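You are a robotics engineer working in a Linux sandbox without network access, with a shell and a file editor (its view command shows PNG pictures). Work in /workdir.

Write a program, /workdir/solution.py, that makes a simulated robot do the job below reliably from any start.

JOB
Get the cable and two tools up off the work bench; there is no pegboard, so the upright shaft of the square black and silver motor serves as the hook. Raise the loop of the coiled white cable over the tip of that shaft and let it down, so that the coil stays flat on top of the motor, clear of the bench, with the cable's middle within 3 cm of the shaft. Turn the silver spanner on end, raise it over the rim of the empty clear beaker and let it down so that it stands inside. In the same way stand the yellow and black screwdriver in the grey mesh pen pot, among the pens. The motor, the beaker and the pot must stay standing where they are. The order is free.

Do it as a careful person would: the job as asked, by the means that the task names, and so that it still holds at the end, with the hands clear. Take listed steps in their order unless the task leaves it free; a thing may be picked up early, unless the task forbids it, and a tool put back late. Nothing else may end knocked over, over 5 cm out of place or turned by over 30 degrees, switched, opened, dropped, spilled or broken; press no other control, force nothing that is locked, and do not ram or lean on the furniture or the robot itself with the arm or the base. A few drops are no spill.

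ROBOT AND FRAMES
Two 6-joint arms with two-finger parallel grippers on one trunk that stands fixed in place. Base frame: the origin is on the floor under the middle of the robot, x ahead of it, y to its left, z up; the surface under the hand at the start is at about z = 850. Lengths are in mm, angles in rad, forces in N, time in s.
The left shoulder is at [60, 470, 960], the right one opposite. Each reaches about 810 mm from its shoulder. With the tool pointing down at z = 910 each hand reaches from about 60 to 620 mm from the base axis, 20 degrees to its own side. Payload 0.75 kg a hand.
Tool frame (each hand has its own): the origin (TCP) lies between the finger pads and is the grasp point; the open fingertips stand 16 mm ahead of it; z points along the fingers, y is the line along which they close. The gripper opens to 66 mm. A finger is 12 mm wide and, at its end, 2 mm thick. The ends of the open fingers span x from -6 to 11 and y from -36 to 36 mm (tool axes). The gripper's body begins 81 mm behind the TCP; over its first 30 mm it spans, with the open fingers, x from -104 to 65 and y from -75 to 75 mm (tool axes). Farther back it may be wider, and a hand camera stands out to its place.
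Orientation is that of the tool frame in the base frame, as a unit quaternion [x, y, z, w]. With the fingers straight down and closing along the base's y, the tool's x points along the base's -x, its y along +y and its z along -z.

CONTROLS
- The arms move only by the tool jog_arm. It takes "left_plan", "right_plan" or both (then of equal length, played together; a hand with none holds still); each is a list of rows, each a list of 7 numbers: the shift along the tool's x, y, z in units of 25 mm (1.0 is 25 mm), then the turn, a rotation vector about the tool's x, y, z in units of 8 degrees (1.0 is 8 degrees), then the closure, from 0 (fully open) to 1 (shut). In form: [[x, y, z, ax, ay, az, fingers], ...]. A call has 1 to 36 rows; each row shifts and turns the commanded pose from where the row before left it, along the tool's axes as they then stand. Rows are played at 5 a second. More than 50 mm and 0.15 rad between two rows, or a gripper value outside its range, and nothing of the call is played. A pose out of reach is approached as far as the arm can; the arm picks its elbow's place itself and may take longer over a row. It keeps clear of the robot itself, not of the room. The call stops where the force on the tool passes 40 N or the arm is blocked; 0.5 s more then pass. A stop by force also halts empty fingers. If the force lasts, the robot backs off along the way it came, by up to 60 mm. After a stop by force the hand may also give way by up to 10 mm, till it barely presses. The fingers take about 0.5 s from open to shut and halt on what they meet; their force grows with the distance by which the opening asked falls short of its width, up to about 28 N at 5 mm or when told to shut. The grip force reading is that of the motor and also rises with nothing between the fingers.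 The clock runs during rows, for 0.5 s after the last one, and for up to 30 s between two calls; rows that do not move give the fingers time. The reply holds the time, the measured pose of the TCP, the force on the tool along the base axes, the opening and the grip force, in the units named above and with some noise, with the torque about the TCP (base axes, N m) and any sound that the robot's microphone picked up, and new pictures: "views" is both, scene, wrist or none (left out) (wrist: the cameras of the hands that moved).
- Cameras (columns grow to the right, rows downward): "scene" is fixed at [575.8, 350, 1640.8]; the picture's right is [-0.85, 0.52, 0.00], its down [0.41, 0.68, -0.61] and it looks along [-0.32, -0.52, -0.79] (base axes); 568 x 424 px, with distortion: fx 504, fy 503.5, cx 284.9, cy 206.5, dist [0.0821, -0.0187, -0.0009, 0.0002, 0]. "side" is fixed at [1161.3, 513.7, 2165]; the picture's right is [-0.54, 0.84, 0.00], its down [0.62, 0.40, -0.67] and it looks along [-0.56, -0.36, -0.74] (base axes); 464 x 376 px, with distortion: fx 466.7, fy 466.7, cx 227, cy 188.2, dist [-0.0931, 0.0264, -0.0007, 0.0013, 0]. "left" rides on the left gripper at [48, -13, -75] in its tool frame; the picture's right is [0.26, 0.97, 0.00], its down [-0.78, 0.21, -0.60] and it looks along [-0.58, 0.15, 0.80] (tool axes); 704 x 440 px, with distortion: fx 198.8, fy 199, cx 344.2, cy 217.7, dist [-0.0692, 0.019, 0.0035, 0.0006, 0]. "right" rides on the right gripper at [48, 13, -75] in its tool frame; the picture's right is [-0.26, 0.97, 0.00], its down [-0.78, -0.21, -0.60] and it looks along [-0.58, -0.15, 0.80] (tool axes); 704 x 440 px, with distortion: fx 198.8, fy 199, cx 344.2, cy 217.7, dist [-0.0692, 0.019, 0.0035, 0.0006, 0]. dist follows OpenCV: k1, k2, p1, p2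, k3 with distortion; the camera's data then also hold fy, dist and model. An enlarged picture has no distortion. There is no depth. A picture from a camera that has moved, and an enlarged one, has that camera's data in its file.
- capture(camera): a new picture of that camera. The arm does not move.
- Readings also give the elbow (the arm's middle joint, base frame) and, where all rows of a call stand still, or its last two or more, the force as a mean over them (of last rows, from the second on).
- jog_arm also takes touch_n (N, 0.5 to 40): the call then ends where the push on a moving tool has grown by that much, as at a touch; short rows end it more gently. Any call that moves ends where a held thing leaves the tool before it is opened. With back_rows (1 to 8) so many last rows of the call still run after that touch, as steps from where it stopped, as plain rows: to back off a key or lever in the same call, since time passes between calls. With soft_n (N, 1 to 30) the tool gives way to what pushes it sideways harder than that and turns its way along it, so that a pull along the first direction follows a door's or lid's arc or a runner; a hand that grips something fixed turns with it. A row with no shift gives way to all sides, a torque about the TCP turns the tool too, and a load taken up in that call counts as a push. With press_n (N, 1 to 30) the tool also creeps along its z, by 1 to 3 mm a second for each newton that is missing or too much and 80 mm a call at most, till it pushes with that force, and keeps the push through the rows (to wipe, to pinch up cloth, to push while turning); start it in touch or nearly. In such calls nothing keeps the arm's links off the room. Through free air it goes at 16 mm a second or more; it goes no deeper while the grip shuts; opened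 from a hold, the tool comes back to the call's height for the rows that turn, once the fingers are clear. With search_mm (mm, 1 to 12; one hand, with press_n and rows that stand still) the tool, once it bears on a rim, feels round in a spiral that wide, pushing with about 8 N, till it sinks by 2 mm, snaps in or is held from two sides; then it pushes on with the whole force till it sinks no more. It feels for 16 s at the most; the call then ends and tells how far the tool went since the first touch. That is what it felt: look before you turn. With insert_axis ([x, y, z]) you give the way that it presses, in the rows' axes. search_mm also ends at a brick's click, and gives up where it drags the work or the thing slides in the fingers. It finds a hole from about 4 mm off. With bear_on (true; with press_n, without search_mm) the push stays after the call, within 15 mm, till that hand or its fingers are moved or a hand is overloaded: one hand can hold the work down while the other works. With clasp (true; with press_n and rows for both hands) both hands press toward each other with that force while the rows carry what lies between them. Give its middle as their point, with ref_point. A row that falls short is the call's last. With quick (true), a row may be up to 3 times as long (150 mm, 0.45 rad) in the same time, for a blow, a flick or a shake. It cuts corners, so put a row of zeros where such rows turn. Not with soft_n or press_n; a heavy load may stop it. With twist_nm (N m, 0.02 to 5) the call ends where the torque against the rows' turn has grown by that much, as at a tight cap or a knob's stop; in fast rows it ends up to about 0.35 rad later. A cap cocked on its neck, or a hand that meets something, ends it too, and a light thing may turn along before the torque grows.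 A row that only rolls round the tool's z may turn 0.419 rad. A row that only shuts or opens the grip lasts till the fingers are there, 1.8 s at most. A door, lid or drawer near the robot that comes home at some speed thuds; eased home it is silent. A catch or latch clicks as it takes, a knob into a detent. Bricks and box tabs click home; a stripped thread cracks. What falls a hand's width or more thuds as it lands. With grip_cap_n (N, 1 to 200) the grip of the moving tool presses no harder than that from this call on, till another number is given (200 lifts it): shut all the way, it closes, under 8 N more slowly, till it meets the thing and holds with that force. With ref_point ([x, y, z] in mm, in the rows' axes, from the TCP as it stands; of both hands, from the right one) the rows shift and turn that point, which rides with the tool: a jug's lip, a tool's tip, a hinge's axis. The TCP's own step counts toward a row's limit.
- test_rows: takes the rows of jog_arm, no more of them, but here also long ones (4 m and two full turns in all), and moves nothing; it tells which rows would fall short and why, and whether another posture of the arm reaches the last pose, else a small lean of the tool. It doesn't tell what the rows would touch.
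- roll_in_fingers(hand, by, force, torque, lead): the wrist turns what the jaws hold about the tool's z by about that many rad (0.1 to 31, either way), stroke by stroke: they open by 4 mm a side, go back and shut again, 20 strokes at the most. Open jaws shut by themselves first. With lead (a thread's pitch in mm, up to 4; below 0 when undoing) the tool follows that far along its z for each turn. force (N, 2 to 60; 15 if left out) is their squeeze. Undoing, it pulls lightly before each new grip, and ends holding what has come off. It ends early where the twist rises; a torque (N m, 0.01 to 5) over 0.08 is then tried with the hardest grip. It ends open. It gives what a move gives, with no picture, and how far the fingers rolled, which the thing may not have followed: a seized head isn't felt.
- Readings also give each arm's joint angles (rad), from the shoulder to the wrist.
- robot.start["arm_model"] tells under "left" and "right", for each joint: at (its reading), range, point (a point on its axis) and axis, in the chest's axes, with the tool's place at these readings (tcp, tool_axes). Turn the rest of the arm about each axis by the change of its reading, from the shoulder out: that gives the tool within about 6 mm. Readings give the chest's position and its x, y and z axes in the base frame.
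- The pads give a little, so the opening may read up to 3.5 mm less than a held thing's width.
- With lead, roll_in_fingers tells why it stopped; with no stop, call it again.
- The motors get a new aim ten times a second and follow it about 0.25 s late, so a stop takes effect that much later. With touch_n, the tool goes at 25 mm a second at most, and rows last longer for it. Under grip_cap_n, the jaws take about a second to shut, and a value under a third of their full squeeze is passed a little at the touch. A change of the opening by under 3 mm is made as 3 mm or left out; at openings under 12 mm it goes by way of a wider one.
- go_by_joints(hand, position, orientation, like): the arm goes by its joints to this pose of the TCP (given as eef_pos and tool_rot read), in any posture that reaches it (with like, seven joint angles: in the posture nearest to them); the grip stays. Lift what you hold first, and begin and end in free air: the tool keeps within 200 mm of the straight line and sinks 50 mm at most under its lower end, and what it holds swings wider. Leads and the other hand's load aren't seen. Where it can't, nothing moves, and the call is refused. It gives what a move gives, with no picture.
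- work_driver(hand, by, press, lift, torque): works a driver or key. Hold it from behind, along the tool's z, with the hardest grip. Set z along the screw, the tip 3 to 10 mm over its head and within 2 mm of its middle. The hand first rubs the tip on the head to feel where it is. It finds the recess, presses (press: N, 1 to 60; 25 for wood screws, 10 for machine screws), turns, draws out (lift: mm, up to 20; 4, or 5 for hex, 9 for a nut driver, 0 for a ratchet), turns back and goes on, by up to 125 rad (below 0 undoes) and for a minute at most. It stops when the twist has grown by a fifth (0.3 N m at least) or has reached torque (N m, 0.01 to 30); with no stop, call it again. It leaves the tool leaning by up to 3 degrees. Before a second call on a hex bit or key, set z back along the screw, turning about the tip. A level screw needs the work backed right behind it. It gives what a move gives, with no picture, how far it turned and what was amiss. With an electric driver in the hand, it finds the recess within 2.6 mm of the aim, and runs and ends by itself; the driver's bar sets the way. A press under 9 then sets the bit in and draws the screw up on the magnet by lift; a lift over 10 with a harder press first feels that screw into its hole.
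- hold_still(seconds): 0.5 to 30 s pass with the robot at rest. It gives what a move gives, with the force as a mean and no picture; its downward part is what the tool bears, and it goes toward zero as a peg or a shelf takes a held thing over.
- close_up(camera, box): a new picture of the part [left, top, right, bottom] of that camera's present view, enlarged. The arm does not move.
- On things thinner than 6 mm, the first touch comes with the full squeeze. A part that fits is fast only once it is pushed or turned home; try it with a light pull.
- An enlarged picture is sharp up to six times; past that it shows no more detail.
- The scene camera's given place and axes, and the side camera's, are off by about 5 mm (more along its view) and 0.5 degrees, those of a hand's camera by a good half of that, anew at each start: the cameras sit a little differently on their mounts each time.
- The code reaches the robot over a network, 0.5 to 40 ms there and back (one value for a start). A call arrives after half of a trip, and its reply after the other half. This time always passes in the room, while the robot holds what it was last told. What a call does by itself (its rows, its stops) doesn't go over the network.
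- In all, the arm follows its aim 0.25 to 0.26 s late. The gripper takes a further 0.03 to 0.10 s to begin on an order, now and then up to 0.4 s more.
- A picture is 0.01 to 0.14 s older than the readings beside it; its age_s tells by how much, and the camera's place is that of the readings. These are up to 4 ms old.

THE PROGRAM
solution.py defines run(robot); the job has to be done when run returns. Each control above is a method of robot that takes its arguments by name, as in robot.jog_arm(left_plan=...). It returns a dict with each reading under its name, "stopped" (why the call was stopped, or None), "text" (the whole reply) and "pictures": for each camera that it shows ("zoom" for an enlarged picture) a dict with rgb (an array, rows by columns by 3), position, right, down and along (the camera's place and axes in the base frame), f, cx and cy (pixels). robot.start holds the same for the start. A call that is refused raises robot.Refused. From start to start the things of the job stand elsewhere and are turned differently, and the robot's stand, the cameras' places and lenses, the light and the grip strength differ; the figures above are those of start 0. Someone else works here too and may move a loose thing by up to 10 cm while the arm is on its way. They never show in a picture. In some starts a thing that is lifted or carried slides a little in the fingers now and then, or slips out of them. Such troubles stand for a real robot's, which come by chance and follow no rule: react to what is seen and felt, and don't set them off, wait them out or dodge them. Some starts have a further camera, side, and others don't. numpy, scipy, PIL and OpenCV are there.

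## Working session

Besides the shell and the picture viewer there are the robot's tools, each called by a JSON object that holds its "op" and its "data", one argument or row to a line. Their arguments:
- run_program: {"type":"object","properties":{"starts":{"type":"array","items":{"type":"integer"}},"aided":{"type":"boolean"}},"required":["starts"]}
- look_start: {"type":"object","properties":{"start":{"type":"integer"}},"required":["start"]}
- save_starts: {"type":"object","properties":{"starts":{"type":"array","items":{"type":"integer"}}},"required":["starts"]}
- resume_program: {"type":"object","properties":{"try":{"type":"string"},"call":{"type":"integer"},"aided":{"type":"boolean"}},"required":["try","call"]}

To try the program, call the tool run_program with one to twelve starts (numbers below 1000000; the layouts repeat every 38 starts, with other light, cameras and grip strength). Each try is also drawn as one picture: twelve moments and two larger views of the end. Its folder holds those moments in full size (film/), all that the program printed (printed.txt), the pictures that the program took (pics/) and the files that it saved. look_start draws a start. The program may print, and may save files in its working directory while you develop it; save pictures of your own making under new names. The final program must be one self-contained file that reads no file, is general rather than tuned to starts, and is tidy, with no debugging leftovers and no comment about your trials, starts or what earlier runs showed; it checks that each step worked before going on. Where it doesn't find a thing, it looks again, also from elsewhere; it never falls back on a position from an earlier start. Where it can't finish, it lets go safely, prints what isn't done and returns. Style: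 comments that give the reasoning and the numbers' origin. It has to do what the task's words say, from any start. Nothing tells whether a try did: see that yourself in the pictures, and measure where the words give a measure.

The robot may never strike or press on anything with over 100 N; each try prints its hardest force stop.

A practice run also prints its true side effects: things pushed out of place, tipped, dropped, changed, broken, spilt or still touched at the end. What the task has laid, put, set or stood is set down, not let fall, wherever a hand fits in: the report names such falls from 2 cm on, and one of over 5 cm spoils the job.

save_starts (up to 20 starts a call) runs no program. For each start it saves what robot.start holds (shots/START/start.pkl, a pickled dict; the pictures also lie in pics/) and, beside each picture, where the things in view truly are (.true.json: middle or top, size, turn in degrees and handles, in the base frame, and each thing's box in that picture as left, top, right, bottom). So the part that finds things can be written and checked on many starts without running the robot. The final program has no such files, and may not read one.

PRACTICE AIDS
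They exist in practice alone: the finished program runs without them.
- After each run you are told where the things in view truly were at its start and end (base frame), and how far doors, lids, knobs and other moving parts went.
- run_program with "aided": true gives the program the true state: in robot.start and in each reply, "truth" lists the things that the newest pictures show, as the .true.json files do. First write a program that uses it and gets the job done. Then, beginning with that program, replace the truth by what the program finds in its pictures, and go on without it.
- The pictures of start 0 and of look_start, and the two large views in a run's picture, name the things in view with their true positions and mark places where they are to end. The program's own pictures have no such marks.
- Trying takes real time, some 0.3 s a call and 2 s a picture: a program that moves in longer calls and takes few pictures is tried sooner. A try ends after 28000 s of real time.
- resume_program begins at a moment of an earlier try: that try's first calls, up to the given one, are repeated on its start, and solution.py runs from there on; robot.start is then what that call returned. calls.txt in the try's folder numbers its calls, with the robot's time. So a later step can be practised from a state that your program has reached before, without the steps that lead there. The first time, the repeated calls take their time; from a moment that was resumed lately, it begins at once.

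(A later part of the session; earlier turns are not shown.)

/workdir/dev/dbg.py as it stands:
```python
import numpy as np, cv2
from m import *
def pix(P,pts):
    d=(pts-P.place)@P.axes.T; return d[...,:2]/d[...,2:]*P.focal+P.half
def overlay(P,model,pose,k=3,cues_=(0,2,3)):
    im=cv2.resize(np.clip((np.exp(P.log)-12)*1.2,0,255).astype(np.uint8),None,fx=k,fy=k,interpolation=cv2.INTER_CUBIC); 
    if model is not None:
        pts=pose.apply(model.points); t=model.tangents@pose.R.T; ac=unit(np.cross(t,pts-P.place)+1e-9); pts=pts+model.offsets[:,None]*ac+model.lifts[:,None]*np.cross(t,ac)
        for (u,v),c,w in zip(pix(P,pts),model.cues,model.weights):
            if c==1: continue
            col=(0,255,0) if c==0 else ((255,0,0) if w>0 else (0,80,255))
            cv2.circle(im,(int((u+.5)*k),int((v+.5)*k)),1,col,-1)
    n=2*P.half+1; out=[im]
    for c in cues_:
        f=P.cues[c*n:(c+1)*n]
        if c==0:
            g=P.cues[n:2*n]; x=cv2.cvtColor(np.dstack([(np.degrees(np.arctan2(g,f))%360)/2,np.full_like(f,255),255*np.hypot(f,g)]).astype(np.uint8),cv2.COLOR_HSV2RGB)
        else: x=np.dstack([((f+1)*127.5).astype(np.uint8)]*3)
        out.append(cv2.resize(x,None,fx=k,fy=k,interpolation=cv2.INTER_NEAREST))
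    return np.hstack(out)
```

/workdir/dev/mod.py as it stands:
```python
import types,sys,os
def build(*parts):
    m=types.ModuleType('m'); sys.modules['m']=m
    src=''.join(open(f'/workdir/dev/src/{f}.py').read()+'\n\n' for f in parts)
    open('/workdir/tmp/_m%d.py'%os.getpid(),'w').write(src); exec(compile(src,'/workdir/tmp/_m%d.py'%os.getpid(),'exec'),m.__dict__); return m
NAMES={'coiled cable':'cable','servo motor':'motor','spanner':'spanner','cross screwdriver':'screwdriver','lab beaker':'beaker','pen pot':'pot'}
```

```bash
cd /workdir/dev; cat src/b_see.py
```

```text
# ----------------------------------------------------------------------------------------------------------------------
# Seeing
# ----------------------------------------------------------------------------------------------------------------------

# The cues that a picture is turned into, each running from -1 or 0 to 1:
#   EDGE, EDGE_ACROSS  strength and direction of an edge, as the cosine and sine of twice its angle
#   LIGHT              lighter or darker than the bench
#   SHINE, SHADE       a thin light or dark line: polished steel, the rim of the mesh pot, the rim of the glass
#   YELLOW, CAP        the colour of the screwdriver's handle, and of a pen's red or blue cap
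#   BUSY, STARK        an edge that runs any way, and a spot much lighter or darker than the 10 cm round it. The bare
#                      bench has neither, so they tell a thing that lies on it from a likeness among the instruments.
#   NEW                differs from an earlier picture of the same view
CUES = EDGE, EDGE_ACROSS, LIGHT, SHINE, SHADE, YELLOW, CAP, BUSY, STARK, NEW = range(10)
OFF_PICTURE = -1e5  # stands for the pixel of a point that a camera cannot see


def silhouette(project, shape, solids):
    """A mask of the pixels that these convex solids cover."""
    mask = np.zeros(shape, np.uint8)
    for points in solids:
        pixels = project(points)
        pixels = pixels[pixels[:, 0] > OFF_PICTURE]
        if len(pixels) > 2:
            cv2.fillConvexPoly(mask, cv2.convexHull(pixels.round().astype(np.int32)), 1)
    return mask


def disc(radius):
    return cv2.getStructuringElement(cv2.MORPH_ELLIPSE, (2 * round(radius) + 1,) * 2)


def blur(image, sigma):
    return cv2.GaussianBlur(image, (0, 0), sigma)


def broad(image, window, low, high):
    """The median over a wide window. OpenCV takes only bytes for that, so values count from `low` to `high`."""
    step = np.float32((high - low) / 255)
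    return low + step * cv2.medianBlur(np.clip((image - low) / step + 0.5, 0, 255).astype(np.uint8), window)


class View:
    """A picture with its camera. What lies behind the `hidden` solids is left out of all scores.

    The `erased` solids are painted over with the colour round them, as if they had been taken away.
    """

    def __init__(self, picture, hidden=(), erased=()):
        self.rgb = picture["rgb"]
        self.place = np.array(picture["position"], float)
        self.axes = np.array([picture[key] for key in ("right", "down", "along")], float)
        self.focal = np.array([picture["f"], picture.get("fy", picture["f"])])
        self.centre = np.array([picture["cx"], picture["cy"]])
        self.dist = picture.get("dist", np.zeros(5))
        self.size = np.array(self.rgb.shape[1::-1])
        self.clear = 1 - silhouette(self.project, self.rgb.shape[:2], hidden)
        if len(erased):
            gone = silhouette(self.project, self.rgb.shape[:2], erased)[..., None]
            self.rgb = np.where(gone, cv2.medianBlur(self.rgb, 121), self.rgb)  # a window wider than a tool is thick

    def project(self, points):
        """Pixels of points, by OpenCV's lens model."""
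        seen = (np.asarray(points, float) - self.place) @ self.axes.T
        x, y = np.moveaxis(seen[..., :2] / np.maximum(seen[..., 2:], 1e-3), -1, 0)
        k1, k2, p1, p2, k3 = self.dist
        r2 = x * x + y * y
        gain = 1 + r2 * (k1 + r2 * (k2 + r2 * k3))
        bent = np.stack([x * gain + 2 * p1 * x * y + p2 * (r2 + 2 * x * x),
                         y * gain + 2 * p2 * x * y + p1 * (r2 + 2 * y * y)], -1)
        # Beyond about 1.5 times the corner's radius the polynomial may fold back into the picture.
        limit = 2.2 * ((np.maximum(self.centre, self.size - self.centre) / self.focal) ** 2).sum()
        return np.where((r2 < limit)[..., None], self.centre + self.focal * bent, OFF_PICTURE)


def cues(log, earlier, clear, grain):
    """The cue maps of a picture with `grain` mm to a pixel.

    Colours come as logarithms and are taken relative to the bench, which fills most of the picture, so that neither
    brightness nor colour cast matters. Each cue starts above the cameras' grain (about 0.02) and saturates at a
    moderate contrast, so that the faint outline of the glass counts nearly as much as a bold one. With an `earlier`
    picture only edges that have changed count, which takes the background out.
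    """
    usual = (log[clear] if clear.any() else log[0])[::7]
    bright = edged = blur(log.mean(2), 0.7)
    new = np.zeros_like(bright)
    if earlier is not None:
        change = blur(log - earlier, 0.8)
        change -= broad(change, 61, -0.64, 0.64)  # broad changes are shadows or exposure
        edged = change.mean(2)
        new = np.clip((np.sqrt((change ** 2).mean(2)) - 0.03) / 0.15, 0, 1)
    gx, gy = (cv2.Sobel(edged, cv2.CV_32F, *order, scale=1 / 8) for order in ((1, 0), (0, 1)))
    xx, yy, xy = (blur(product, 0.9) for product in (gx * gx, gy * gy, gx * gy))
    energy = xx + yy + 0.02 ** 2
    light = np.tanh((bright - np.median(usual.mean(1))) / 0.5)
    shine, shade = (np.tanh(cv2.morphologyEx(bright, hat, disc(4 / grain)) / 0.1)  # lines up to 8 mm wide
                    for hat in (cv2.MORPH_TOPHAT, cv2.MORPH_BLACKHAT))
    r, g, b = np.moveaxis(blur(log, 1.0) - np.median(usual - usual.mean(1, keepdims=True), 0), -1, 0)
    yellow = np.clip((g - b - np.abs(r - g - 0.1) - 0.1) / 0.25, 0, 1)  # red and green alike, blue well below
    cap = np.clip((np.maximum(r - np.maximum(g, b), b - r) - 0.15) / 0.25, 0, 1)
    busy = (xx + yy) / (xx + yy + 0.03 ** 2)
    stark = np.tanh((bright - broad(bright, 2 * int(50 / grain) + 1, 2.4, 5.6)) / 0.4) ** 2
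    return (xx - yy) / energy, 2 * xy / energy, light, shine, shade, yellow, cap, busy, stark, new


class Patch:
    """The cues within `radius` of a point, as an ideal camera would see them that looks straight at it.

    A pixel covers 1 to 1.8 mm there whatever the camera, so the same models and filters serve for all of them.
    """

    def __init__(self, view, centre, radius, earlier=None):
        self.place = view.place
        along = unit(centre - view.place)
        right = unit(np.cross(view.axes[1], along))
        self.axes = np.array([right, np.cross(along, right), along])
        distance = np.linalg.norm(centre - view.place)
        grain = np.clip(distance / view.focal[0], 1.0, 1.8)
        self.focal, self.half = distance / grain, int(radius / grain)
        steps = np.arange(-self.half, self.half + 1) / self.focal
        rays = along + steps[None, :, None] * right + steps[:, None, None] * self.axes[1]

        def resample(source):
            pixels = source.project(source.place + rays).astype(np.float32)
            shrink = source.focal[0] / self.focal
            rgb = blur(source.rgb, 0.4 * shrink) if shrink > 1.3 else source.rgb  # against aliasing
            rgb = cv2.remap(rgb, pixels, None, cv2.INTER_LINEAR, borderMode=cv2.BORDER_REPLICATE)
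            clear = cv2.erode(cv2.remap(source.clear, pixels, None, cv2.INTER_NEAREST), np.ones((5, 5), np.uint8))
            return np.log(rgb + np.float32(12)), clear > 0  # the 12 keeps the grain of black parts small

        log, clear = resample(view)
        earlier, was_clear = resample(earlier) if earlier else (None, True)
        clear &= was_clear
        clear[[0, -1]] = clear[:, [0, -1]] = False
        self.clear = clear.astype(np.float32)
        # The maps are stacked one under the other, so that a single look-up reads all cues of a model.
        self.cues = np.concatenate([cue * clear for cue in cues(log, earlier, clear, grain)]).astype(np.float32)

    def project(self, points):
        seen = (points - self.place) @ self.axes.T
        return (self.half + self.focal * seen[..., :2] / np.maximum(seen[..., 2:], 1)).astype(np.float32)

    def share(self, points):
        """The share of the points that is in the picture and not hidden by an arm."""
        return float(cv2.remap(self.clear, self.project(points)[None], None, cv2.INTER_NEAREST).mean())

    def score(self, model, R, places):
        """How well the model, turned by R, matches at each of these nearby places: 1 at best, about 0 on bare bench."""
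        points, tangents = model.points @ R.T, model.tangents @ R.T
        rays = points + places.mean(0) - self.place
        # Offsets are taken square to the line of sight, which is where the outline of a round part lies.
        across = unit(np.cross(tangents, rays) + 1e-9)
        points = points + model.offsets[:, None] * across + model.lifts[:, None] * np.cross(tangents, across)
        points, rays, tangents = points @ self.axes.T, rays @ self.axes.T, tangents @ self.axes.T
        # An edge counts as far as it runs the way that the model's line does in the picture.
        run = tangents[:, :2] * rays[:, 2:] - rays[:, :2] * tangents[:, 2:]
        double = 2 * np.arctan2(run[:, 1], run[:, 0])
        weights = model.weights * np.select([model.cues == EDGE, model.cues == EDGE_ACROSS],
                                            [-np.cos(double), -np.sin(double)], 1)
        origins, points = ((places - self.place) @ self.axes.T).astype(np.float32), points.astype(np.float32)
        scale = np.float32(self.focal) / np.maximum(origins[:, 2:] + points[:, 2], 1)
        u = (origins[:, :1] + points[:, 0]) * scale + self.half
        v = np.clip((origins[:, 1:2] + points[:, 1]) * scale + self.half, 0, 2 * self.half)
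        v += (model.cues * (2 * self.half + 1)).astype(np.float32)
        return cv2.remap(self.cues, u, v, cv2.INTER_LINEAR) @ weights.astype(np.float32)


# Models are drawn with lines of spots. A spot is a point, the line's direction there, and the radius of the round part
# that has the line for its axis (0 for a flat part).

def segment(a, b, count, thick=0):
    points = np.linspace(a, b, count)
    return [(point, unit(points[-1] - points[0]), thick) for point in points]


def axis(low, high, count, thick=0, y=0, z=0):
    return segment((low, y, z), (high, y, z), count, thick)


def circle(centre, radius, count, span=(0, 360)):
    angles = np.radians(span[0] + (np.arange(count) + 0.5) / count * (span[1] - span[0]))
    return [(centre + radius * level(a), level(a + np.pi / 2), 0) for a in angles]


def square(half, z, count):
    """The sides of a square, without its corners, which are chamfered on the motor."""
    corners = [half * 2 ** 0.5 * level(a) + z * UP for a in np.radians([45, 135, 225, 315, 45])]
    return [spot for a, b in zip(corners, corners[1:]) for spot in segment(a + (b - a) / 6, b + (a - b) / 6, count)]


def pens(low, high, count):
    return [spot for a, b, _ in pen_rods() for spot in segment(a + low * (b - a), a + high * (b - a), count)]


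class Model:
    """What a thing looks like. It repeats after a turn of `period` degrees (0: it is round).

    Each part is a line of spots followed by marks (cue, offset, weight): that cue is expected `offset` mm to either
    side of the line, or, with a weight below zero, speaks against the thing. The lines follow the measured shape. A
    mark weighs more the better it tells the thing from its surroundings; the weights are scaled to a best score of 1.
    """

    def __init__(self, period, *parts):
        rows = []
        for spots, *marks in parts:
            for cue, offset, weight in marks:
                sides = {-offset, offset}
                channels = (EDGE, EDGE_ACROSS) if cue == EDGE else (cue,)
                rows += [(*point, *tangent, side, max(thick ** 2 - side ** 2, 0) ** 0.5, channel,
                          weight / len(spots) / len(sides))
                         for (point, tangent, thick), side, channel in itertools.product(spots, sides, channels)]
        table = np.array(rows)
        self.points, self.tangents = table[:, :3], table[:, 3:6]
        self.offsets, self.lifts, self.cues = table[:, 6], table[:, 7], table[:, 8].astype(int)
        counted = (self.cues != EDGE_ACROSS) & (table[:, 9] > 0)
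        self.weights = table[:, 9] / table[counted, 9].sum()
        self.outline = self.points[counted]
        self.reach = np.hypot(*self.outline[:, :2].T).max()
        self.period = np.radians(period)


def handle(x):
    """The screwdriver's handle, ending at x: yellow at both ends, black between them, no yellow round it."""
    return [(axis(x - 93, x - 87, 2, 14), (YELLOW, 6, 2), (YELLOW, 24, -2)),
            (axis(x - 74, x - 28, 3, 15), (YELLOW, 0, -2.5)),
            (axis(x - 16, x, 2, 13), (YELLOW, 7, 3), (YELLOW, 21, -2)),
            (axis(x - 112, x + 16, 2), (YELLOW, 0, -1.5))]


# The things as they are on the bench.
MODELS = {
    # A white ring, and two white plugs side by side.
    "cable": Model(
        360,
        (circle((0, 0, 0), RING_R, 14, (-70, 250)), (EDGE, RING_TUBE, 3), (LIGHT, 0, 4), (LIGHT, 10, -4)),
        (axis(57, 71, 2, y=12.5) + axis(57, 71, 2, y=-12.5), (EDGE, 6, 1.2), (LIGHT, 0, 1.8), (LIGHT, 12, -1))),
    # A tapering shank, a ring with a dark hole and the two jaws, with bare bench all round. Steel mirrors the room and
    # may come out dark, so its outline counts for more than its lightness.
    "spanner": Model(
        360,
        (segment((-52, 7.5, 0), (60, 5.2, 0), 7) + segment((-52, -7.5, 0), (60, -5.2, 0), 7),
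         (EDGE, 0, 2.6), (BUSY, 0, 0.8)),
        (axis(-52, 60, 6), (LIGHT, 2, 1.4), (YELLOW, 0, -2), (SHINE, 13, -1.5), (STARK, 14, -3), (BUSY, 22, -2.6)),
        (axis(-115, -97, 2) + axis(97, 115, 2), (EDGE, 5, -1.3), (BUSY, 5, -1.1)),
        (circle((75.5, 0, 1), 8.5, 8, (-140, 140)), (EDGE, 0, 1.8)),
        (circle((75.5, 0, 1), 2, 2), (SHADE, 0, 0.7), (LIGHT, 0, -0.8)),
        (circle((-72, 0, 0), 12.5, 3, (50, 145)) + circle((-72, 0, 0), 12.5, 3, (-145, -50)),
         (SHINE, 0, 1.9), (BUSY, 0, 0.9)),
        (circle((-72, 0, 0), 24, 6, (55, 305)), (BUSY, 0, -0.6), (STARK, 0, -0.9))),
    # After a slip the spanner can come to rest on its narrow side. It then shows as a thin bright line.
    "spanner on edge": Model(
        360,
        (segment((-48, 0, 16), (58, 0, 13), 9),
         (SHINE, 0, 3), (LIGHT, 0, 3), (LIGHT, 7, -2.5), (EDGE, 2, 2), (YELLOW, 0, -2)),
        (axis(-76, -64, 2, z=22) + axis(71, 79, 2, z=17), (SHINE, 1, 1.5), (LIGHT, 0, 0.5), (EDGE, 4, 1)),
        (axis(-110, -93, 3, z=14) + axis(93, 110, 3, z=14), (EDGE, 2, -1), (SHINE, 0, -1))),
    # The handle, and a thin blade with bare bench to either side.
    "screwdriver": Model(
        360,
        *handle(0),
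        (axis(-75, -30, 4, 15), (LIGHT, 6, -0.8)),
        (axis(-85, -35, 4), (EDGE, 16.5, 0.4)),
        (axis(14, 82, 7), (EDGE, 2, 1.6), (BUSY, 1, 1.5), (SHINE, 0, 0.8), (STARK, 12, -2.5))),
    # A silver square on a black body, and the shaft.
    "motor": Model(
        90,
        (square(27, MOTOR_H - 1, 3), (EDGE, 0, 4)),
        (square(21, MOTOR_H, 2), (LIGHT, 0, 3)),
        (square(34, MOTOR_H - 4, 2), (LIGHT, 0, -2)),
        (square(27, 3, 2), (EDGE, 0, 1.5)),
        (square(24, 35, 2), (LIGHT, 0, -1)),
        (segment((0, 0, MOTOR_H + 5), (0, 0, SHAFT_H - 4), 2), (EDGE, 3.5, 1.3), (SHADE, 3, 0.7))),
    # Glass shows only as a thin dark rim, and faintly at its foot and sides. The bench shows through it and round it.
    "beaker": Model(
        0,
        (circle((0, 0, 95), 34, 24), (EDGE, 0, 1.5), (BUSY, 0, 0.7), (SHADE, 0, 4.8),
         (SHADE, 4, -3), (SHINE, 0, -1.3), (STARK, 9, -3), (CAP, 0, -2)),
        (circle((0, 0, 2), 32, 12), (EDGE, 0, 0.7)),
        (circle((0, 0, 2), 44, 12), (STARK, 0, -2.5)),
        (segment((0, 0, 15), (0, 0, 80), 5), (EDGE, 32.5, 2.5), (BUSY, 42, -1.1), (STARK, 12, -1.4))),
    # A bright rim, the foot, and three capped pens, whose bearing tells where the gaps between them are.
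    "pot": Model(
        120,
        (circle((0, 0, 97), 39, 20), (EDGE, 0, 3), (SHINE, 0, 4), (SHINE, 4.5, -1.5)),
        (circle((0, 0, 3), 39, 12), (EDGE, 0, 2.5)),
        (pens(0.8, 0.95, 2), (CAP, 0, 3), (CAP, 10, -2), (EDGE, 4, 1.5), (LIGHT, 0, -1.5)),
        (pens(0.25, 0.65, 3), (EDGE, 3, 1.5), (LIGHT, 0, 1))),
}

# The things in the hand. On end, steel mirrors the room and may be as dark as the bench, so these models rest on what
# is NEW in the picture. The blank stretch beyond each end fixes where the tip is.
RAISED = {
    "cable": MODELS["cable"],
    "spanner": Model(
        360,
        (segment((-52, 7, 0), (60, 5.2, 0), 7) + segment((-52, -7, 0), (60, -5.2, 0), 7), (EDGE, 1, 3)),
        (axis(-52, 60, 10), (NEW, 0, 4), (NEW, 13, -3)),
        (circle((75.5, 0, 1), 8.5, 8), (NEW, 0, 1.5)),
        (circle((-72, 0, 0), 11.5, 3, (50, 145)) + circle((-72, 0, 0), 11.5, 3, (-145, -50)), (NEW, 0, 1.5)),
        (axis(-114, -98, 3) + axis(98, 114, 3), (NEW, 0, -2), (NEW, 8, -2))),
    "screwdriver": Model(
        360,
        *handle(-6),
        (axis(22, 96, 8), (EDGE, 2, 2.5), (NEW, 0, 2.5), (NEW, 8, -2), (YELLOW, 0, -2)),
        (axis(95, 100, 2), (NEW, 0, 1)),
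        (axis(106, 116, 3), (NEW, 0, -1))),
}

# The tools as they stand in their pots, x downward: mainly the part that shows above the rim.
STOOD = {
    "spanner": Model(
        360,
        (axis(-55, -25, 5), (NEW, 0, 4), (NEW, 15, -3), (EDGE, 5, 2)),
        (axis(-80, -62, 4), (NEW, 5, 4), (NEW, 22, -3)),
        (axis(-15, 60, 6), (NEW, 0, 2), (EDGE, 5, 1)),
        (axis(-114, -98, 3), (NEW, 0, -2))),
    "screwdriver": Model(
        360,
        (axis(-95, -87, 2, 14), (YELLOW, 7, 3), (YELLOW, 26, -2)),
        (axis(-16, 0, 2, 13), (YELLOW, 6, 2)),
        (axis(-78, -24, 5), (NEW, 8, 2), (NEW, 25, -1.5), (EDGE, 16, 1))),
}


def share(patch, model, pose):
    return patch.share(pose.apply(model.outline))


def grid(spans, steps):
    """All points of a regular grid from -span to +span along each axis."""
    axes = [np.arange(-int(span / step), int(span / step) + 1) * step for span, step in zip(spans, steps)]
    return np.stack(np.meshgrid(*axes, indexing="ij"), -1).reshape(-1, len(axes))


def fit(patches, model, pose, shift, twist, step=3.0, doubt=0.02):
    """The best score, summed over the patches, within +-shift and +-twist of `pose`, and the pose that has it.

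    The first grid is about as fine as a cue is wide; two more halve the step. A pose at the window's border loses
    `doubt`, so that what the pictures leave open stays near the guess.
    """
    spans = np.array([*shift, *twist], float)
    steps = step * np.array([1, 1, 1, *[1 / model.reach] * 3])
    best, window = np.zeros(6), spans
    for _ in range(3):
        moves, turns = best[:3] + grid(window[:3], steps[:3]), best[3:] + grid(window[3:], steps[3:])
        scores = np.array([sum(patch.score(model, R, pose.p + moves) for patch in patches)
                           for R in turn(turns) @ pose.R])
        away = ((moves / (spans[:3] + 1e-9)) ** 2).sum(1) + ((turns / (spans[3:] + 1e-9)) ** 2).sum(1)[:, None]
        k, n = np.unravel_index(np.argmax(scores - doubt * away), scores.shape)
        best = np.concatenate([moves[n], turns[k]])
        window, steps = 1.01 * steps * (spans > 0), steps / 2
    return float(scores[k, n]), Pose(pose.p + best[:3], turn(best[3:]) @ pose.R)


def search(patch, model, centre, spans, count=8):
    """The best (score, pose) pairs of a thing that is level and turned any way within +-spans of `centre`.

    The area is cut into tiles of up to +-72 mm, across which the line of sight hardly changes. In each the three best
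    separate peaks of a coarse grid (4 mm; 6 mm at the model's far end) are kept, and the best of all are refined.
    """
    found = []
    step = 6.0 / model.reach
    yaws = np.linspace(0, model.period, int(model.period / step) + 1, endpoint=False)
    tiles = np.ceil(np.array(spans) / 72).astype(int)
    half = np.array(spans) / tiles
    for i, j in np.ndindex(*tiles):
        places = centre + (*((2 * np.array([i, j]) + 1 - tiles) * half), 0) + grid((*(half + 2), 0), (4, 4, 1))
        if patch.share(places[::37]) == 0:
            continue
        scores = np.array([patch.score(model, rot_z(yaw), places) for yaw in yaws])
        best, turned = scores.max(0), scores.argmax(0)
        for _ in range(3):
            n = best.argmax()
            found.append((best[n], Pose(places[n], rot_z(yaws[turned[n]]))))
            best[np.linalg.norm(places - places[n], axis=1) < 12] = -1
    found.sort(key=lambda item: -item[0])
    twist = (0, 0, step if model.period else 0)
    refined = [fit([patch], model, pose, (4, 4, 0), twist, 2.0, 0) for _, pose in found[:count]]
    return sorted(refined, key=lambda item: -item[0])


def find_hand(patches, tcp, solids, height):
    """The score of the hand's silhouette among what is NEW, and how far the hand is from where it is read.

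    Six degrees of error over the hand's length and the cameras' own errors come to about 30 mm; 48 mm are searched.
    One camera cannot tell height from distance, so then `height`, the span searched upward and downward, is 0.
    """
    moves = grid((48, 48, height), (2, 2, 4))
    scores = -0.05 * ((moves / (48, 48, 20)) ** 2).sum(1)
    for patch in patches:
        # The fingers and their rail should be NEW, and a 9 pixel fringe round them should not.
        hand, whole = (silhouette(patch.project, patch.clear.shape, part) for part in (solids[:5], solids))
        fringe = cv2.dilate(hand, disc(9)) > whole
        template = (hand / max(hand.sum(), 1) - fringe / max(fringe.sum(), 1)).astype(np.float32)
        new = np.split(patch.cues, len(CUES))[NEW] - patch.clear / 2
        margin = 80  # pixels, enough for the longest of the moves
        match = cv2.matchTemplate(np.pad(new, margin), template, cv2.TM_CCORR)
        shifts = margin + patch.project(tcp + moves)[None] - patch.project(tcp)
        scores += cv2.remap(match, shifts, None, cv2.INTER_LINEAR)[0]
    return scores.max() / len(patches), moves[scores.argmax()]


def find_held(patches, name, tool, held, resting):
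    """The score and pose of a tool in the hand at `tool`, where it was last known to sit at `held`.

    Between two flat pads a tool can pivot far and slide along itself, but hardly anything else, so only those are
    searched widely. Pivoting costs score, and more so once the tool is `resting` and half hidden in its pot.
    """
    model = (STOOD if resting and name == "screwdriver" else RAISED)[name]
    doubt = 0.8 if resting else 0.2
    height = 6 * (len(patches) > 1 and not resting)
    found = []
    moves = grid((20, 8, 8), (5, 4, 4))  # along the tool, then along the base's x and y
    away = 0.02 * ((moves / (20, 8, 8)) ** 2).sum(1)
    for droop, swing in itertools.product(np.radians(np.arange(-72, 73, 4)), np.radians([-6, -3, 0, 3, 6])):
        slipped = pivoted(name, held, droop, swing)
        if long_end(name, held) * slipped.R[2, 0] > -0.6:  # any farther back, the long end would be in the hand's body
            pose = tool @ slipped
            places = pose.p + np.outer(moves[:, 0], pose.R[:, 0]) + moves[:, [1, 2, 0]] * (1, 1, 0)
            scores = sum(patch.score(model, pose.R, places) for patch in patches) - away - doubt * abs(droop)
            found.append((scores.max(), Pose(places[scores.argmax()], pose.R)))
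    return fit(patches, model, max(found, key=lambda item: item[0])[1], (5, 5, height), (0.06, 0.06, 0.06))


def find_stood(patch, name, floor):
    """The best score of a tool that stands in the beaker or pot whose inner floor has its middle at `floor`.

    Only poses count that are inside the wall (radius 36 mm, and 5 mm for error) both at the tip and at the rim.
    """
    found = []
    depth = RIM_H - FLOOR
    feet = grid((36, 36, 0), (4, 4, 1))
    for heading, lean in np.radians(list(itertools.product(range(0, 360, 10), range(5, 46, 5)))):
        R = rot_z(heading) @ rot_y(lean + np.pi / 2)
        lifted = max(depth - 72 / np.tan(lean), 0)  # leaning farther than the width allows, its tip is up the wall
        at_rim = feet + (depth - lifted) * np.tan(lean) * level(heading)
        inside = np.maximum(np.linalg.norm(feet, axis=1), np.linalg.norm(at_rim, axis=1)) < 41
        places = floor + feet[inside] + lifted * UP - LENGTH[name] / 2 * R[:, 0]
        scores = patch.score(STOOD[name], R, places)
        found.append((scores.max(), Pose(places[scores.argmax()], R)))
    return fit([patch], STOOD[name], max(found, key=lambda item: item[0])[1], (4, 4, 4), (0.06, 0.06, 0))[0]
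```

```bash
cd /workdir/dev; cat cases.py; ls; ls ../tmp | head -50
```

```text
import os; os.environ['OPENBLAS_NUM_THREADS']='1'
from lg import *
from mod import *
build('a_geom','b_see','c_arm','d_plan','e_job'); from m import *
import m as M_
from dbg import *
import glob
cv2.setNumThreads(1)
def P_(w): return Pose(w['p'],w['R'])
def V_(d):
    if d is None: return None
    v=View.__new__(View); v.__dict__.update(d); v.rgb=cv2.imdecode(d['rgb'],cv2.IMREAD_COLOR); v.clear=cv2.imdecode(d['clear'],0); return v
def Pa_(d,plain=False,centre=None,radius=None):
    p=Patch(V_(d['view']),d['centre'] if centre is None else centre,radius or d['radius'],None if plain else V_(d['earlier'])); p.place=d['place']; return p
def notes(run,kind):
    f=f'/workdir/tmp/notes_{run}.pkl'
    if not os.path.exists(f):
        out=[]; T={}
        for e in pickle.load(open(f'/workdir/runs/{run}/log.pkl','rb')):
            if 'R' in e:
                n=e['n']
                for t in e['R'].get('truth',[]):
                    if t['name'] in NAMES and 'centre' in t: T[NAMES[t['name']]]=dict(t,n=n)
                if 'left_gripper_width' in e['R']: W={s:(e['R'][s+'_gripper_width'],np.array(e['R'][s+'_eef_pos']),np.array(e['R'][s+'_tool_rot'])) for s in('left','right')}
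            elif e['words'][0]!='locate': out.append(dict(run=run,n=n,w=e['words'],T=dict(T),W=W))
        pickle.dump(out,open(f,'wb'))
    return [c for c in pickle.load(open(f,'rb')) if c['w'][0]==kind]
def runs(pat): return sorted((r.split('/')[-2] for p in pat.split(',') for r in glob.glob(f'/workdir/runs/{p}*/log.pkl')),key=lambda r:(r[:3],int(r.split('start')[1])))
def true_mid(c,name): return np.array(c['T'][name]['centre'])
def true_axis(c,name):
    t=c['T'][name]
    if name=='screwdriver': return unit(np.array(t['centre'])-t['handles'][0])
aided.py
base0.py
bias.py
cases.py
cb.py
conv.py
crops.py
dbg.py
downs.py
ds.py
ed.py
ev.py
ev2.py
ev2r.py
evglob.py
exp1.py
exp2.py
fin.py
geo.py
grips.py
gw.py
hand.py
hit.py
hov.py
hov2.py
hov3.py
hov4.py
hv.py
inhand.py
ip.py
ip2.py
ip3.py
lg.py
logger.py
mk.sh
mod.py
only.sh
park.py
pens.py
plantest.py
pt.py
rel.py
rel2.py
rel3.py
rel4.py
rel5.py
roll.py
sb.py
sfm.py
sg.py
sg2.py
sg3.py
spot.py
src
src_old1
src_v11
src_v15
src_v21
src_v25
src_v30
src_v9
st.py
sv.py
t1.py
t2.py
t3.py
t4.py
t5.py
t6.py
t7.py
t8.py
tc.py
td.py
tf.py
tf2.py
tf3.py
tn.py
tr.py
trace.py
tune.py
util.py
worst.py
zv.py
_m10009.py
_m10026.py
_m10062.py
_m10146.py
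_m10163.py
_m10187.py
_m10189.py
_m10206.py
_m10257.py
_m11563.py
_m11604.py
_m11754.py
_m11773.py
_m11775.py
_m11824.py
_m11842.py
_m11864.py
_m12035.py
_m12036.py
_m12037.py
_m12054.py
_m12055.py
_m12458.py
_m12460.py
_m12479.py
_m12480.py
_m12481.py
_m12482.py
_m12484.py
_m12508.py
_m12514.py
_m12535.py
_m12583.py
_m12598.py
_m13026.py
_m13133.py
_m2053.py
_m2075.py
_m2096.py
_m2102.py
_m2117.py
_m2142.py
_m2143.py
_m2460.py
_m2709.py
_m2898.py
_m2921.py
_m2949.py
_m2967.py
_m3295.py
```

View /workdir/runs/031_start218/film.png

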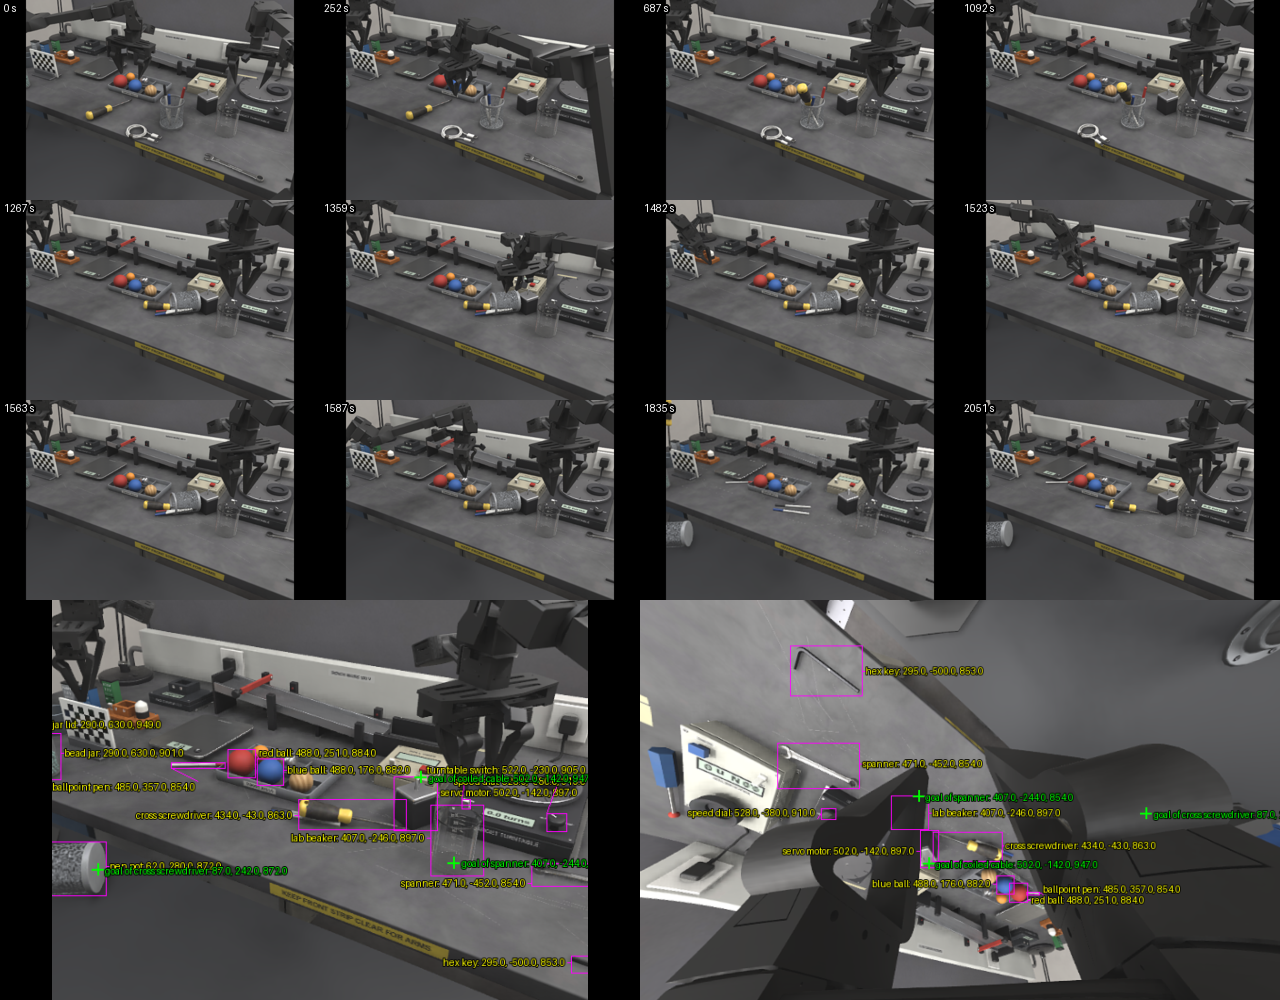

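```bash
cd /workdir/dev; rm -f ../tmp/_m*.py; cat dbg.py; cat sv.py; cat sg3.py | head -40
```

```text
import numpy as np, cv2
from m import *
def pix(P,pts):
    d=(pts-P.place)@P.axes.T; return d[...,:2]/d[...,2:]*P.focal+P.half
def overlay(P,model,pose,k=3,cues_=(0,2,3)):
    im=cv2.resize(np.clip((np.exp(P.log)-12)*1.2,0,255).astype(np.uint8),None,fx=k,fy=k,interpolation=cv2.INTER_CUBIC); 
    if model is not None:
        pts=pose.apply(model.points); t=model.tangents@pose.R.T; ac=unit(np.cross(t,pts-P.place)+1e-9); pts=pts+model.offsets[:,None]*ac+model.lifts[:,None]*np.cross(t,ac)
        for (u,v),c,w in zip(pix(P,pts),model.cues,model.weights):
            if c==1: continue
            col=(0,255,0) if c==0 else ((255,0,0) if w>0 else (0,80,255))
            cv2.circle(im,(int((u+.5)*k),int((v+.5)*k)),1,col,-1)
    n=2*P.half+1; out=[im]
    for c in cues_:
        f=P.cues[c*n:(c+1)*n]
        if c==0:
            g=P.cues[n:2*n]; x=cv2.cvtColor(np.dstack([(np.degrees(np.arctan2(g,f))%360)/2,np.full_like(f,255),255*np.hypot(f,g)]).astype(np.uint8),cv2.COLOR_HSV2RGB)
        else: x=np.dstack([((f+1)*127.5).astype(np.uint8)]*3)
        out.append(cv2.resize(x,None,fx=k,fy=k,interpolation=cv2.INTER_NEAREST))
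    return np.hstack(out)
from cases import *
ims=[];lab=[]
for a in sys.argv[1:]:
    r,ns=a.split(':'); ns=list(map(int,ns.split(',')))
    for kind in('sight','in place'):
      for c in notes(r,kind):
        if c['n'] not in ns: continue
        w=c['w']
        for d in (w[8] if kind=='sight' else [w[7]]):
            P=Pa_(d); pose=P_(w[6] if kind=='sight' else w[5]); im=overlay(P,(RAISED if kind=='sight' else STOOD)[w[1]],pose,2,(7,))
            n=2*P.half+1; m=cv2.resize((P.clear==0).astype(np.uint8),None,fx=2,fy=2)>0; m=np.hstack([m,m]); im[m]=im[m]//2+np.array([0,0,70],np.uint8)
            u,v=(pix(P,pose.p)*2).astype(int); h=170; u=np.clip(u,h,2*n-h); v=np.clip(v,h,2*n-h)
            ims.append(np.hstack([im[v-h:v+h,u-h:u+h],im[v-h:v+h,2*n+u-h:2*n+u+h]])); lab.append('%s %d'%(r,c['n']))
montage(ims,2,'../tmp/a.png',lab)
from cases import *
import multiprocessing as mp, time, types
from util import load
S0=load(0)
def mkarm(c,pose):
    side=min(('left','right'),key=lambda s:np.linalg.norm(c['W'][s][1]-pose.p))
    a=Arm(types.SimpleNamespace(start=S0),side); a.pose=pose; a.opening=c['W'][side][0]; a.shoulder=a.shoulder+pose.p-c['W'][side][1]; return a
def cases(pat):
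    out=[]
    for r in runs(pat):
        H={c['n']:c for c in notes(r,'hand')}; first={}; shuts=[c['n'] for c in notes(r,'shut')]
        for i,c in enumerate(notes(r,'sight')):
            if c['w'][1]=='cable': continue
            key=max(n for n in shuts if n<c['n']); first.setdefault(key,i); out.append((r,i,first[key]))
    return out
def one(a):
    r,i,i0,cams,fn,opt=a; A=notes(r,'sight'); c=A[i]; w=c['w']; name=w[1]; h=[x for x in notes(r,'hand') if x['n']==c['n']][0]['w']
    w0=A[i0]['w']; grip=P_(w0[10]).inverse()@P_(w0[5]); held=P_(w[10]).inverse()@P_(w[5]); rest=w[9]
    if name=='screwdriver' and r<'012': grip=grip@Pose(-3.5*UP,rot_y(.078))
    if len(w[8])!=len(h[5]) or max(cams)>=len(w[8]) or (len(cams)==1 and False): return None
    tool=P_(h[7]); tilt=c['T'][name]['tilt']
    if [x for x in notes(r,'shut') if x['n']<c['n']][-1]['T'][name]['tilt']>90: tilt=180-tilt
    if len(cams)==1 and not rest:
        side=min(('left','right'),key=lambda s:np.linalg.norm(c['W'][s][1]-tool.p)); tool=Pose(np.array([*tool.p[:2],c['W'][side][1][2]]),tool.R)
    arm=mkarm(c,tool); two=len(cams)>1 and not rest
    hs,off=find_hand([Pa_(h[5][k]) for k in cams],arm.pose.p,arm.solids(),16*two); tool=tool.shifted(off)
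    Ps=[Pa_(w[8][k]) for k in cams]; t0=time.time()
    s,seen=fn(Ps,name,tool,grip,held,two,rest,**opt); vis=sum(share(P,RAISED[name],seen) for P in Ps)
    e=(seen.p-w[7]['p']*(1,1,0))-(true_mid(c,name)-true_mid(c,TARGET[name])*(1,1,0)); ax=true_axis(c,name)
    if ax is not None: e=e+3.5*seen.R[:,2]; ax=unit(ax-0.078*seen.R[:,2])
    if ax is not None: d=102*(seen.R[:,0]-ax); ang=np.degrees(np.arccos(min(1,seen.R[:,0]@ax)))
    else:
        n=seen.R[:,2]; t=np.radians(tilt); da=t-np.arccos(n[2]); ang=np.degrees(abs(da))
        d=86*long_end(name,grip)*(seen.R[:,0]-turn(da*unit(np.cross(UP,n)))@seen.R[:,0])
    g=tool@grip; tp=np.degrees(np.arccos(min(1,g.R[:,0]@ax))) if ax is not None else abs(tilt-np.degrees(np.arccos(g.R[2,2])))
    return dict(r=r,n=c['n'],name=name,rest=rest,cams=cams,s=s/max(vis,.4),e=np.hypot(*(e+d)[:2]),ec=np.hypot(*e[:2]),z=(e+d)[2],ang=ang,tp=tp,t=time.time()-t0,seen=seen,i=i,ev=e@seen.R,dv=d@seen.R,gv=None if ax is None else (g.R[:,0]-ax)@seen.R*102)
def old(Ps,name,tool,grip,held,two,rest): return find_held(Ps,name,tool,held,6*two)
def go(fn,opt={},pat='010,011',camsets=((0,),(1,),(0,1))):
    jobs=[(*x,cams,fn,opt) for x in cases(pat) for cams in camsets]
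    with mp.Pool(2) as p: return [x for x in p.map(one,jobs) if x]
```

```bash
cd /workdir/dev; cat src/a_geom.py
```

```text
"""Lay the coiled cable over the motor's shaft, stand the spanner in the beaker and the screwdriver in the pen pot.

The cameras give no depth, but each thing has a known shape and rests on the bench, so it is found by sliding a model
of that shape over the pictures. The fixed cameras are off by about 5 mm and the arms' readings by some millimetres and
degrees, which is more than a grip allows. So every fine move is made relative to what is seen or felt:
  - the fingers are aimed by the hand's own camera,
  - a carried thing is aimed by finding it and its target in the same picture,
  - heights come from touch: the hand creeps down with a light push until it rests.
Each step is checked. One that fails raises Setback; what is held is then put back and the thing is tried afresh.

Lengths are in mm and angles in rad, in the base frame unless said otherwise.
"""
import itertools
from dataclasses import dataclass

import cv2
import numpy as np
from scipy.spatial import ConvexHull
from scipy.spatial.transform import Rotation

# ----------------------------------------------------------------------------------------------------------------------
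# Geometry of the things and of the robot
# ----------------------------------------------------------------------------------------------------------------------

BENCH = 850.0  # height of the bench top, as the task gives it
UP = np.array([0.0, 0.0, 1.0])

# Measured sizes of the things. A lying thing has its origin in its middle (the cable: in the middle of its coil) and
# its x toward the cable's plugs, the spanner's ring or the screwdriver's tip. A standing thing has it under its axis.
RING_R, RING_TUBE = 30.0, 5.5  # radius of the coil, and half the thickness of its windings
RING_TO_MIDDLE = 21.5  # the plugs stick out on one side, which puts the cable's middle this far from the coil's
MOTOR_H, SHAFT_H = 70.0, 94.0  # top of the motor's body and tip of its shaft, above the bench
RIM_H, FLOOR = 96.0, 4.0  # rim and inner floor of the beaker and of the pot, which agree within 2 mm
LENGTH = {"spanner": 172.0, "screwdriver": 204.0}
REST = {"cable": 6.0, "spanner": 4.0, "screwdriver": 15.0}  # height of the origin above what the thing lies on
TARGET = {"cable": "motor", "spanner": "beaker", "screwdriver": "pot"}


def unit(v):
    return v / np.linalg.norm(v, axis=-1, keepdims=True)


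def level(angle):
    """The level unit vector with this bearing."""
    return np.array([np.cos(angle), np.sin(angle), 0.0])


def bearing(v):
    return np.arctan2(v[1], v[0])


def rot_y(a):
    c, s = np.cos(a), np.sin(a)
    return np.array([[c, 0, s], [0, 1, 0], [-s, 0, c]])


def rot_z(a):
    c, s = np.cos(a), np.sin(a)
    return np.array([[c, -s, 0], [s, c, 0], [0, 0, 1]])


def turn(vector):
    return Rotation.from_rotvec(vector).as_matrix()


def turn_between(a, b):
    """The rotation vector that takes orientation a to b."""
    return Rotation.from_matrix(b @ a.T).as_rotvec()


def flat_distance(a, b):
    return np.linalg.norm((a - b)[:2])


@dataclass
class Pose:
    """A place p and an orientation R. In a @ b, b is given in the frame of a."""
    p: np.ndarray
    R: np.ndarray

    def __matmul__(self, other):
        return Pose(self.p + self.R @ other.p, self.R @ other.R)

    def inverse(self):
        return Pose(-self.R.T @ self.p, self.R.T)

    def apply(self, points):
        return self.p + np.asarray(points, float) @ self.R.T

    def shifted(self, by):
        return Pose(self.p + by, self.R)

    def toward(self, other, t):
        return Pose(self.p + t * (other.p - self.p), turn(t * turn_between(self.R, other.R)) @ self.R)


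def stride(a, b):
    """Length of a move. A radian counts as 240 mm, so that a 35 mm row stays under jog_arm's limit of 0.15 rad."""
    return max(np.linalg.norm(b.p - a.p), 240 * np.linalg.norm(turn_between(a.R, b.R))) + 1e-6


def long_end(name, held):
    """Which end of a tool (+1 or -1 along its x) goes down. `held` is the tool's pose in the hand's frame.

    The screwdriver goes in tip first; the spanner with the end that is farther from the fingers.
    """
    return 1 if name == "screwdriver" or held.R[:, 0] @ held.p > 0 else -1


def tool_ends(name, held):
    """The end that goes down and the one that stays up, in the tool's own frame."""
    return np.outer((1, -1), (long_end(name, held) * LENGTH[name] / 2, 0, 0))


def pivoted(name, held, droop, swing=0.0):
    """`held` after the tool's long end has sunk by `droop` and swung aside by `swing` between the pads.

    The fingertips, 16 mm ahead of the TCP, stand on the bench at the grip, so the hinge is REST short of them.
    """
    hinge = np.array([0, 0, 16 - REST[name]])
    R = rot_z(swing) @ rot_y(-np.sign(long_end(name, held) * held.R[0, 0]) * droop)
    return Pose(hinge - R @ hinge, R) @ held


def pen_rods():
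    """The three pens, fanned out against the pot's rim. A pen swings at a touch, so its 5 mm radius is padded."""
    return [(15.5 * level(a) + FLOOR * UP, 41 * level(a) + 144 * UP, 14) for a in np.radians([0, 120, 240])]


# What the arms must keep clear of, as cylinders (one end, other end, radius) round the measured shapes.
# A tool that stands in its pot may lean any way, so all the room that it could take up is kept free.
BODY = {
    "cable": [((0, 0, -6), (0, 0, 8), 35), ((35, 12, 0), (88, 12, 0), 7), ((35, -12, 0), (88, -12, 0), 7)],
    "spanner": [((-87, 0, 0), (87, 0, 0), 6), ((-73, 0, -3), (-73, 0, 4), 15), ((77, 0, -3), (77, 0, 5), 11)],
    "screwdriver": [((-102, 0, 0), (6, 0, 0), 17), ((6, 0, 0), (102, 0, 0), 3)],
    "motor": [((0, 0, 0), (0, 0, MOTOR_H), 38), ((0, 0, 0), (0, 0, SHAFT_H), 4)],
    "beaker": [((0, 0, 0), (0, 0, 95), 38)],
    "pot": [((0, 0, 0), (0, 0, 98), 41)] + pen_rods(),
    "stood tool": [((0, 0, 95), (0, 0, 195), 70)],
}


def rods(name, pose):
    return [(pose.apply(a), pose.apply(b), r) for a, b, r in BODY[name]]


def rod_distance(points, rod):
    """Distance of each point from a cylinder, below zero inside it."""
    a, b, radius = rod
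    length = np.linalg.norm(b - a)
    offset = points - (a + b) / 2
    along = offset @ ((b - a) / length)
    radial = np.sqrt(np.maximum((offset ** 2).sum(-1) - along ** 2, 0)) - radius
    axial = np.abs(along) - length / 2
    return np.hypot(np.maximum(radial, 0), np.maximum(axial, 0)) + np.minimum(np.maximum(radial, axial), 0)


def carried_balls(name):
    """A carried thing as balls (x, y, z, radius) in its own frame. The cable's last four are its plugs."""
    if name == "cable":
        ring = [(*RING_R * level(a), RING_TUBE) for a in np.arange(12) * np.pi / 6]
        return np.array(ring + [(x, y, 0, 6) for x in (58, 80) for y in (-13, 13)])
    half = LENGTH[name] / 2
    return np.array([(x, 0, 0, (17 if x < 11 else 3) if name == "screwdriver" else 10)
                     for x in np.linspace(-half + 10, half - 4, 12)])


# Link lengths and joint ranges from the robot's arm_model. The elbow is offset, which kinks the upper arm. The ranges
# are drawn in a little, and at the elbow and the wrist's bend further, to stay away from the singular straight poses.
UPPER_ARM, FOREARM, HAND, KINK = 305.9, 300.0, 199.7, 0.1974
JOINT_LOW = np.array([-3.05, -1.81, 0.55, -3.05, 0.2, -3.05])
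JOINT_HIGH = np.array([3.05, 1.22, 2.75, 3.05, 2.19, 3.05])


def forward(shoulder, q):
    """The pose of the TCP and the place of the elbow at these six joint angles."""
    heading = rot_z(q[0])
    elbow = shoulder + UPPER_ARM * (heading @ rot_y(q[1] + KINK))[:, 2]
    forearm = heading @ rot_y(q[1] + q[2])
    R = forearm @ rot_z(q[3]) @ rot_y(q[4]) @ rot_z(q[5])
    return Pose(elbow + FOREARM * forearm[:, 2] + HAND * R[:, 2], R), elbow


def inverse(shoulder, pose):
    """The joint angles for a pose of the TCP, elbow up. The three wrist axes meet in a point, so it is closed form."""
    w = pose.p - HAND * pose.R[:, 2] - shoulder
    bend = np.arccos(np.clip((w @ w - UPPER_ARM ** 2 - FOREARM ** 2) / (2 * UPPER_ARM * FOREARM), -1, 1))
    lift = (np.arctan2(np.hypot(w[0], w[1]), w[2]) - KINK
            - np.arctan2(FOREARM * np.sin(bend), UPPER_ARM + FOREARM * np.cos(bend)))
    M = (rot_z(bearing(w)) @ rot_y(lift + bend + KINK)).T @ pose.R
    return np.array([bearing(w), lift, bend + KINK, np.arctan2(M[1, 2], M[0, 2]),
                     np.arccos(np.clip(M[2, 2], -1, 1)), np.arctan2(M[2, 1], -M[2, 0])])


def joint_room(q):
    """How far the tightest joint is from the end of its range; below zero if the pose is out of reach."""
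    return min((q - JOINT_LOW).min(), (JOINT_HIGH - q).min())


def pointing(heading, lean=0.0, flipped=False):
    """Orientation with the fingers down, leaning toward `heading` and closing across it."""
    return rot_z(heading) @ rot_y(np.pi - lean) @ rot_z(np.pi * flipped)


def hand_blocks(side, opening):
    """The hand as blocks of eight corners in the tool frame, from the task's figures and the hand's outline.

    In order: two blocks for each finger, the rail that they run on, the camera, the long side of the body, the wrist.
    A block spans two rectangles, each given as (least x, greatest x, least y, greatest y, z).
    """
    def block(*ends):
        return np.array([[x, y, end[4]] for end in ends for x in end[:2] for y in end[2:4]], float)

    blocks = []
    for sign in (1, -1):
        tip, root = sign * (opening / 2 + np.array([[0, 2], [0, 21]]))
        blocks += [block((-5, 7, *tip, 16), (-29, 31, *root, -50)),
                   block((-29, 31, *root, -50), (-24, 26, *root, -81))]
    y = 13 if side == "right" else -13
    return blocks + [block((-27, 27, -75, 75, -81), (-27, 27, -75, 75, -106)),
                     block((46, 65, y - 9, y + 9, -73), (27, 65, y - 9, y + 9, -95)),
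                     block((-104, -60, -22, 22, -88), (-104, -25, -22, 22, -132)),
                     block((-25, 25, -30, 30, -106), (-25, 25, -30, 30, -220))]


def fill(block, spacing=16):
    """Points throughout a block, so close together that not even a pen's padded rod passes between them."""
    corners = block.reshape(2, 2, 2, 3)
    weights = []
    for direction in range(3):
        edge = np.linalg.norm(np.diff(corners, axis=direction), axis=-1).max()
        t = np.linspace(0, 1, int(edge / spacing) + 2)
        weights.append(np.stack([1 - t, t], 1))
    return np.einsum("ai,bj,ck,ijkx->abcx", *weights, corners).reshape(-1, 3)
```

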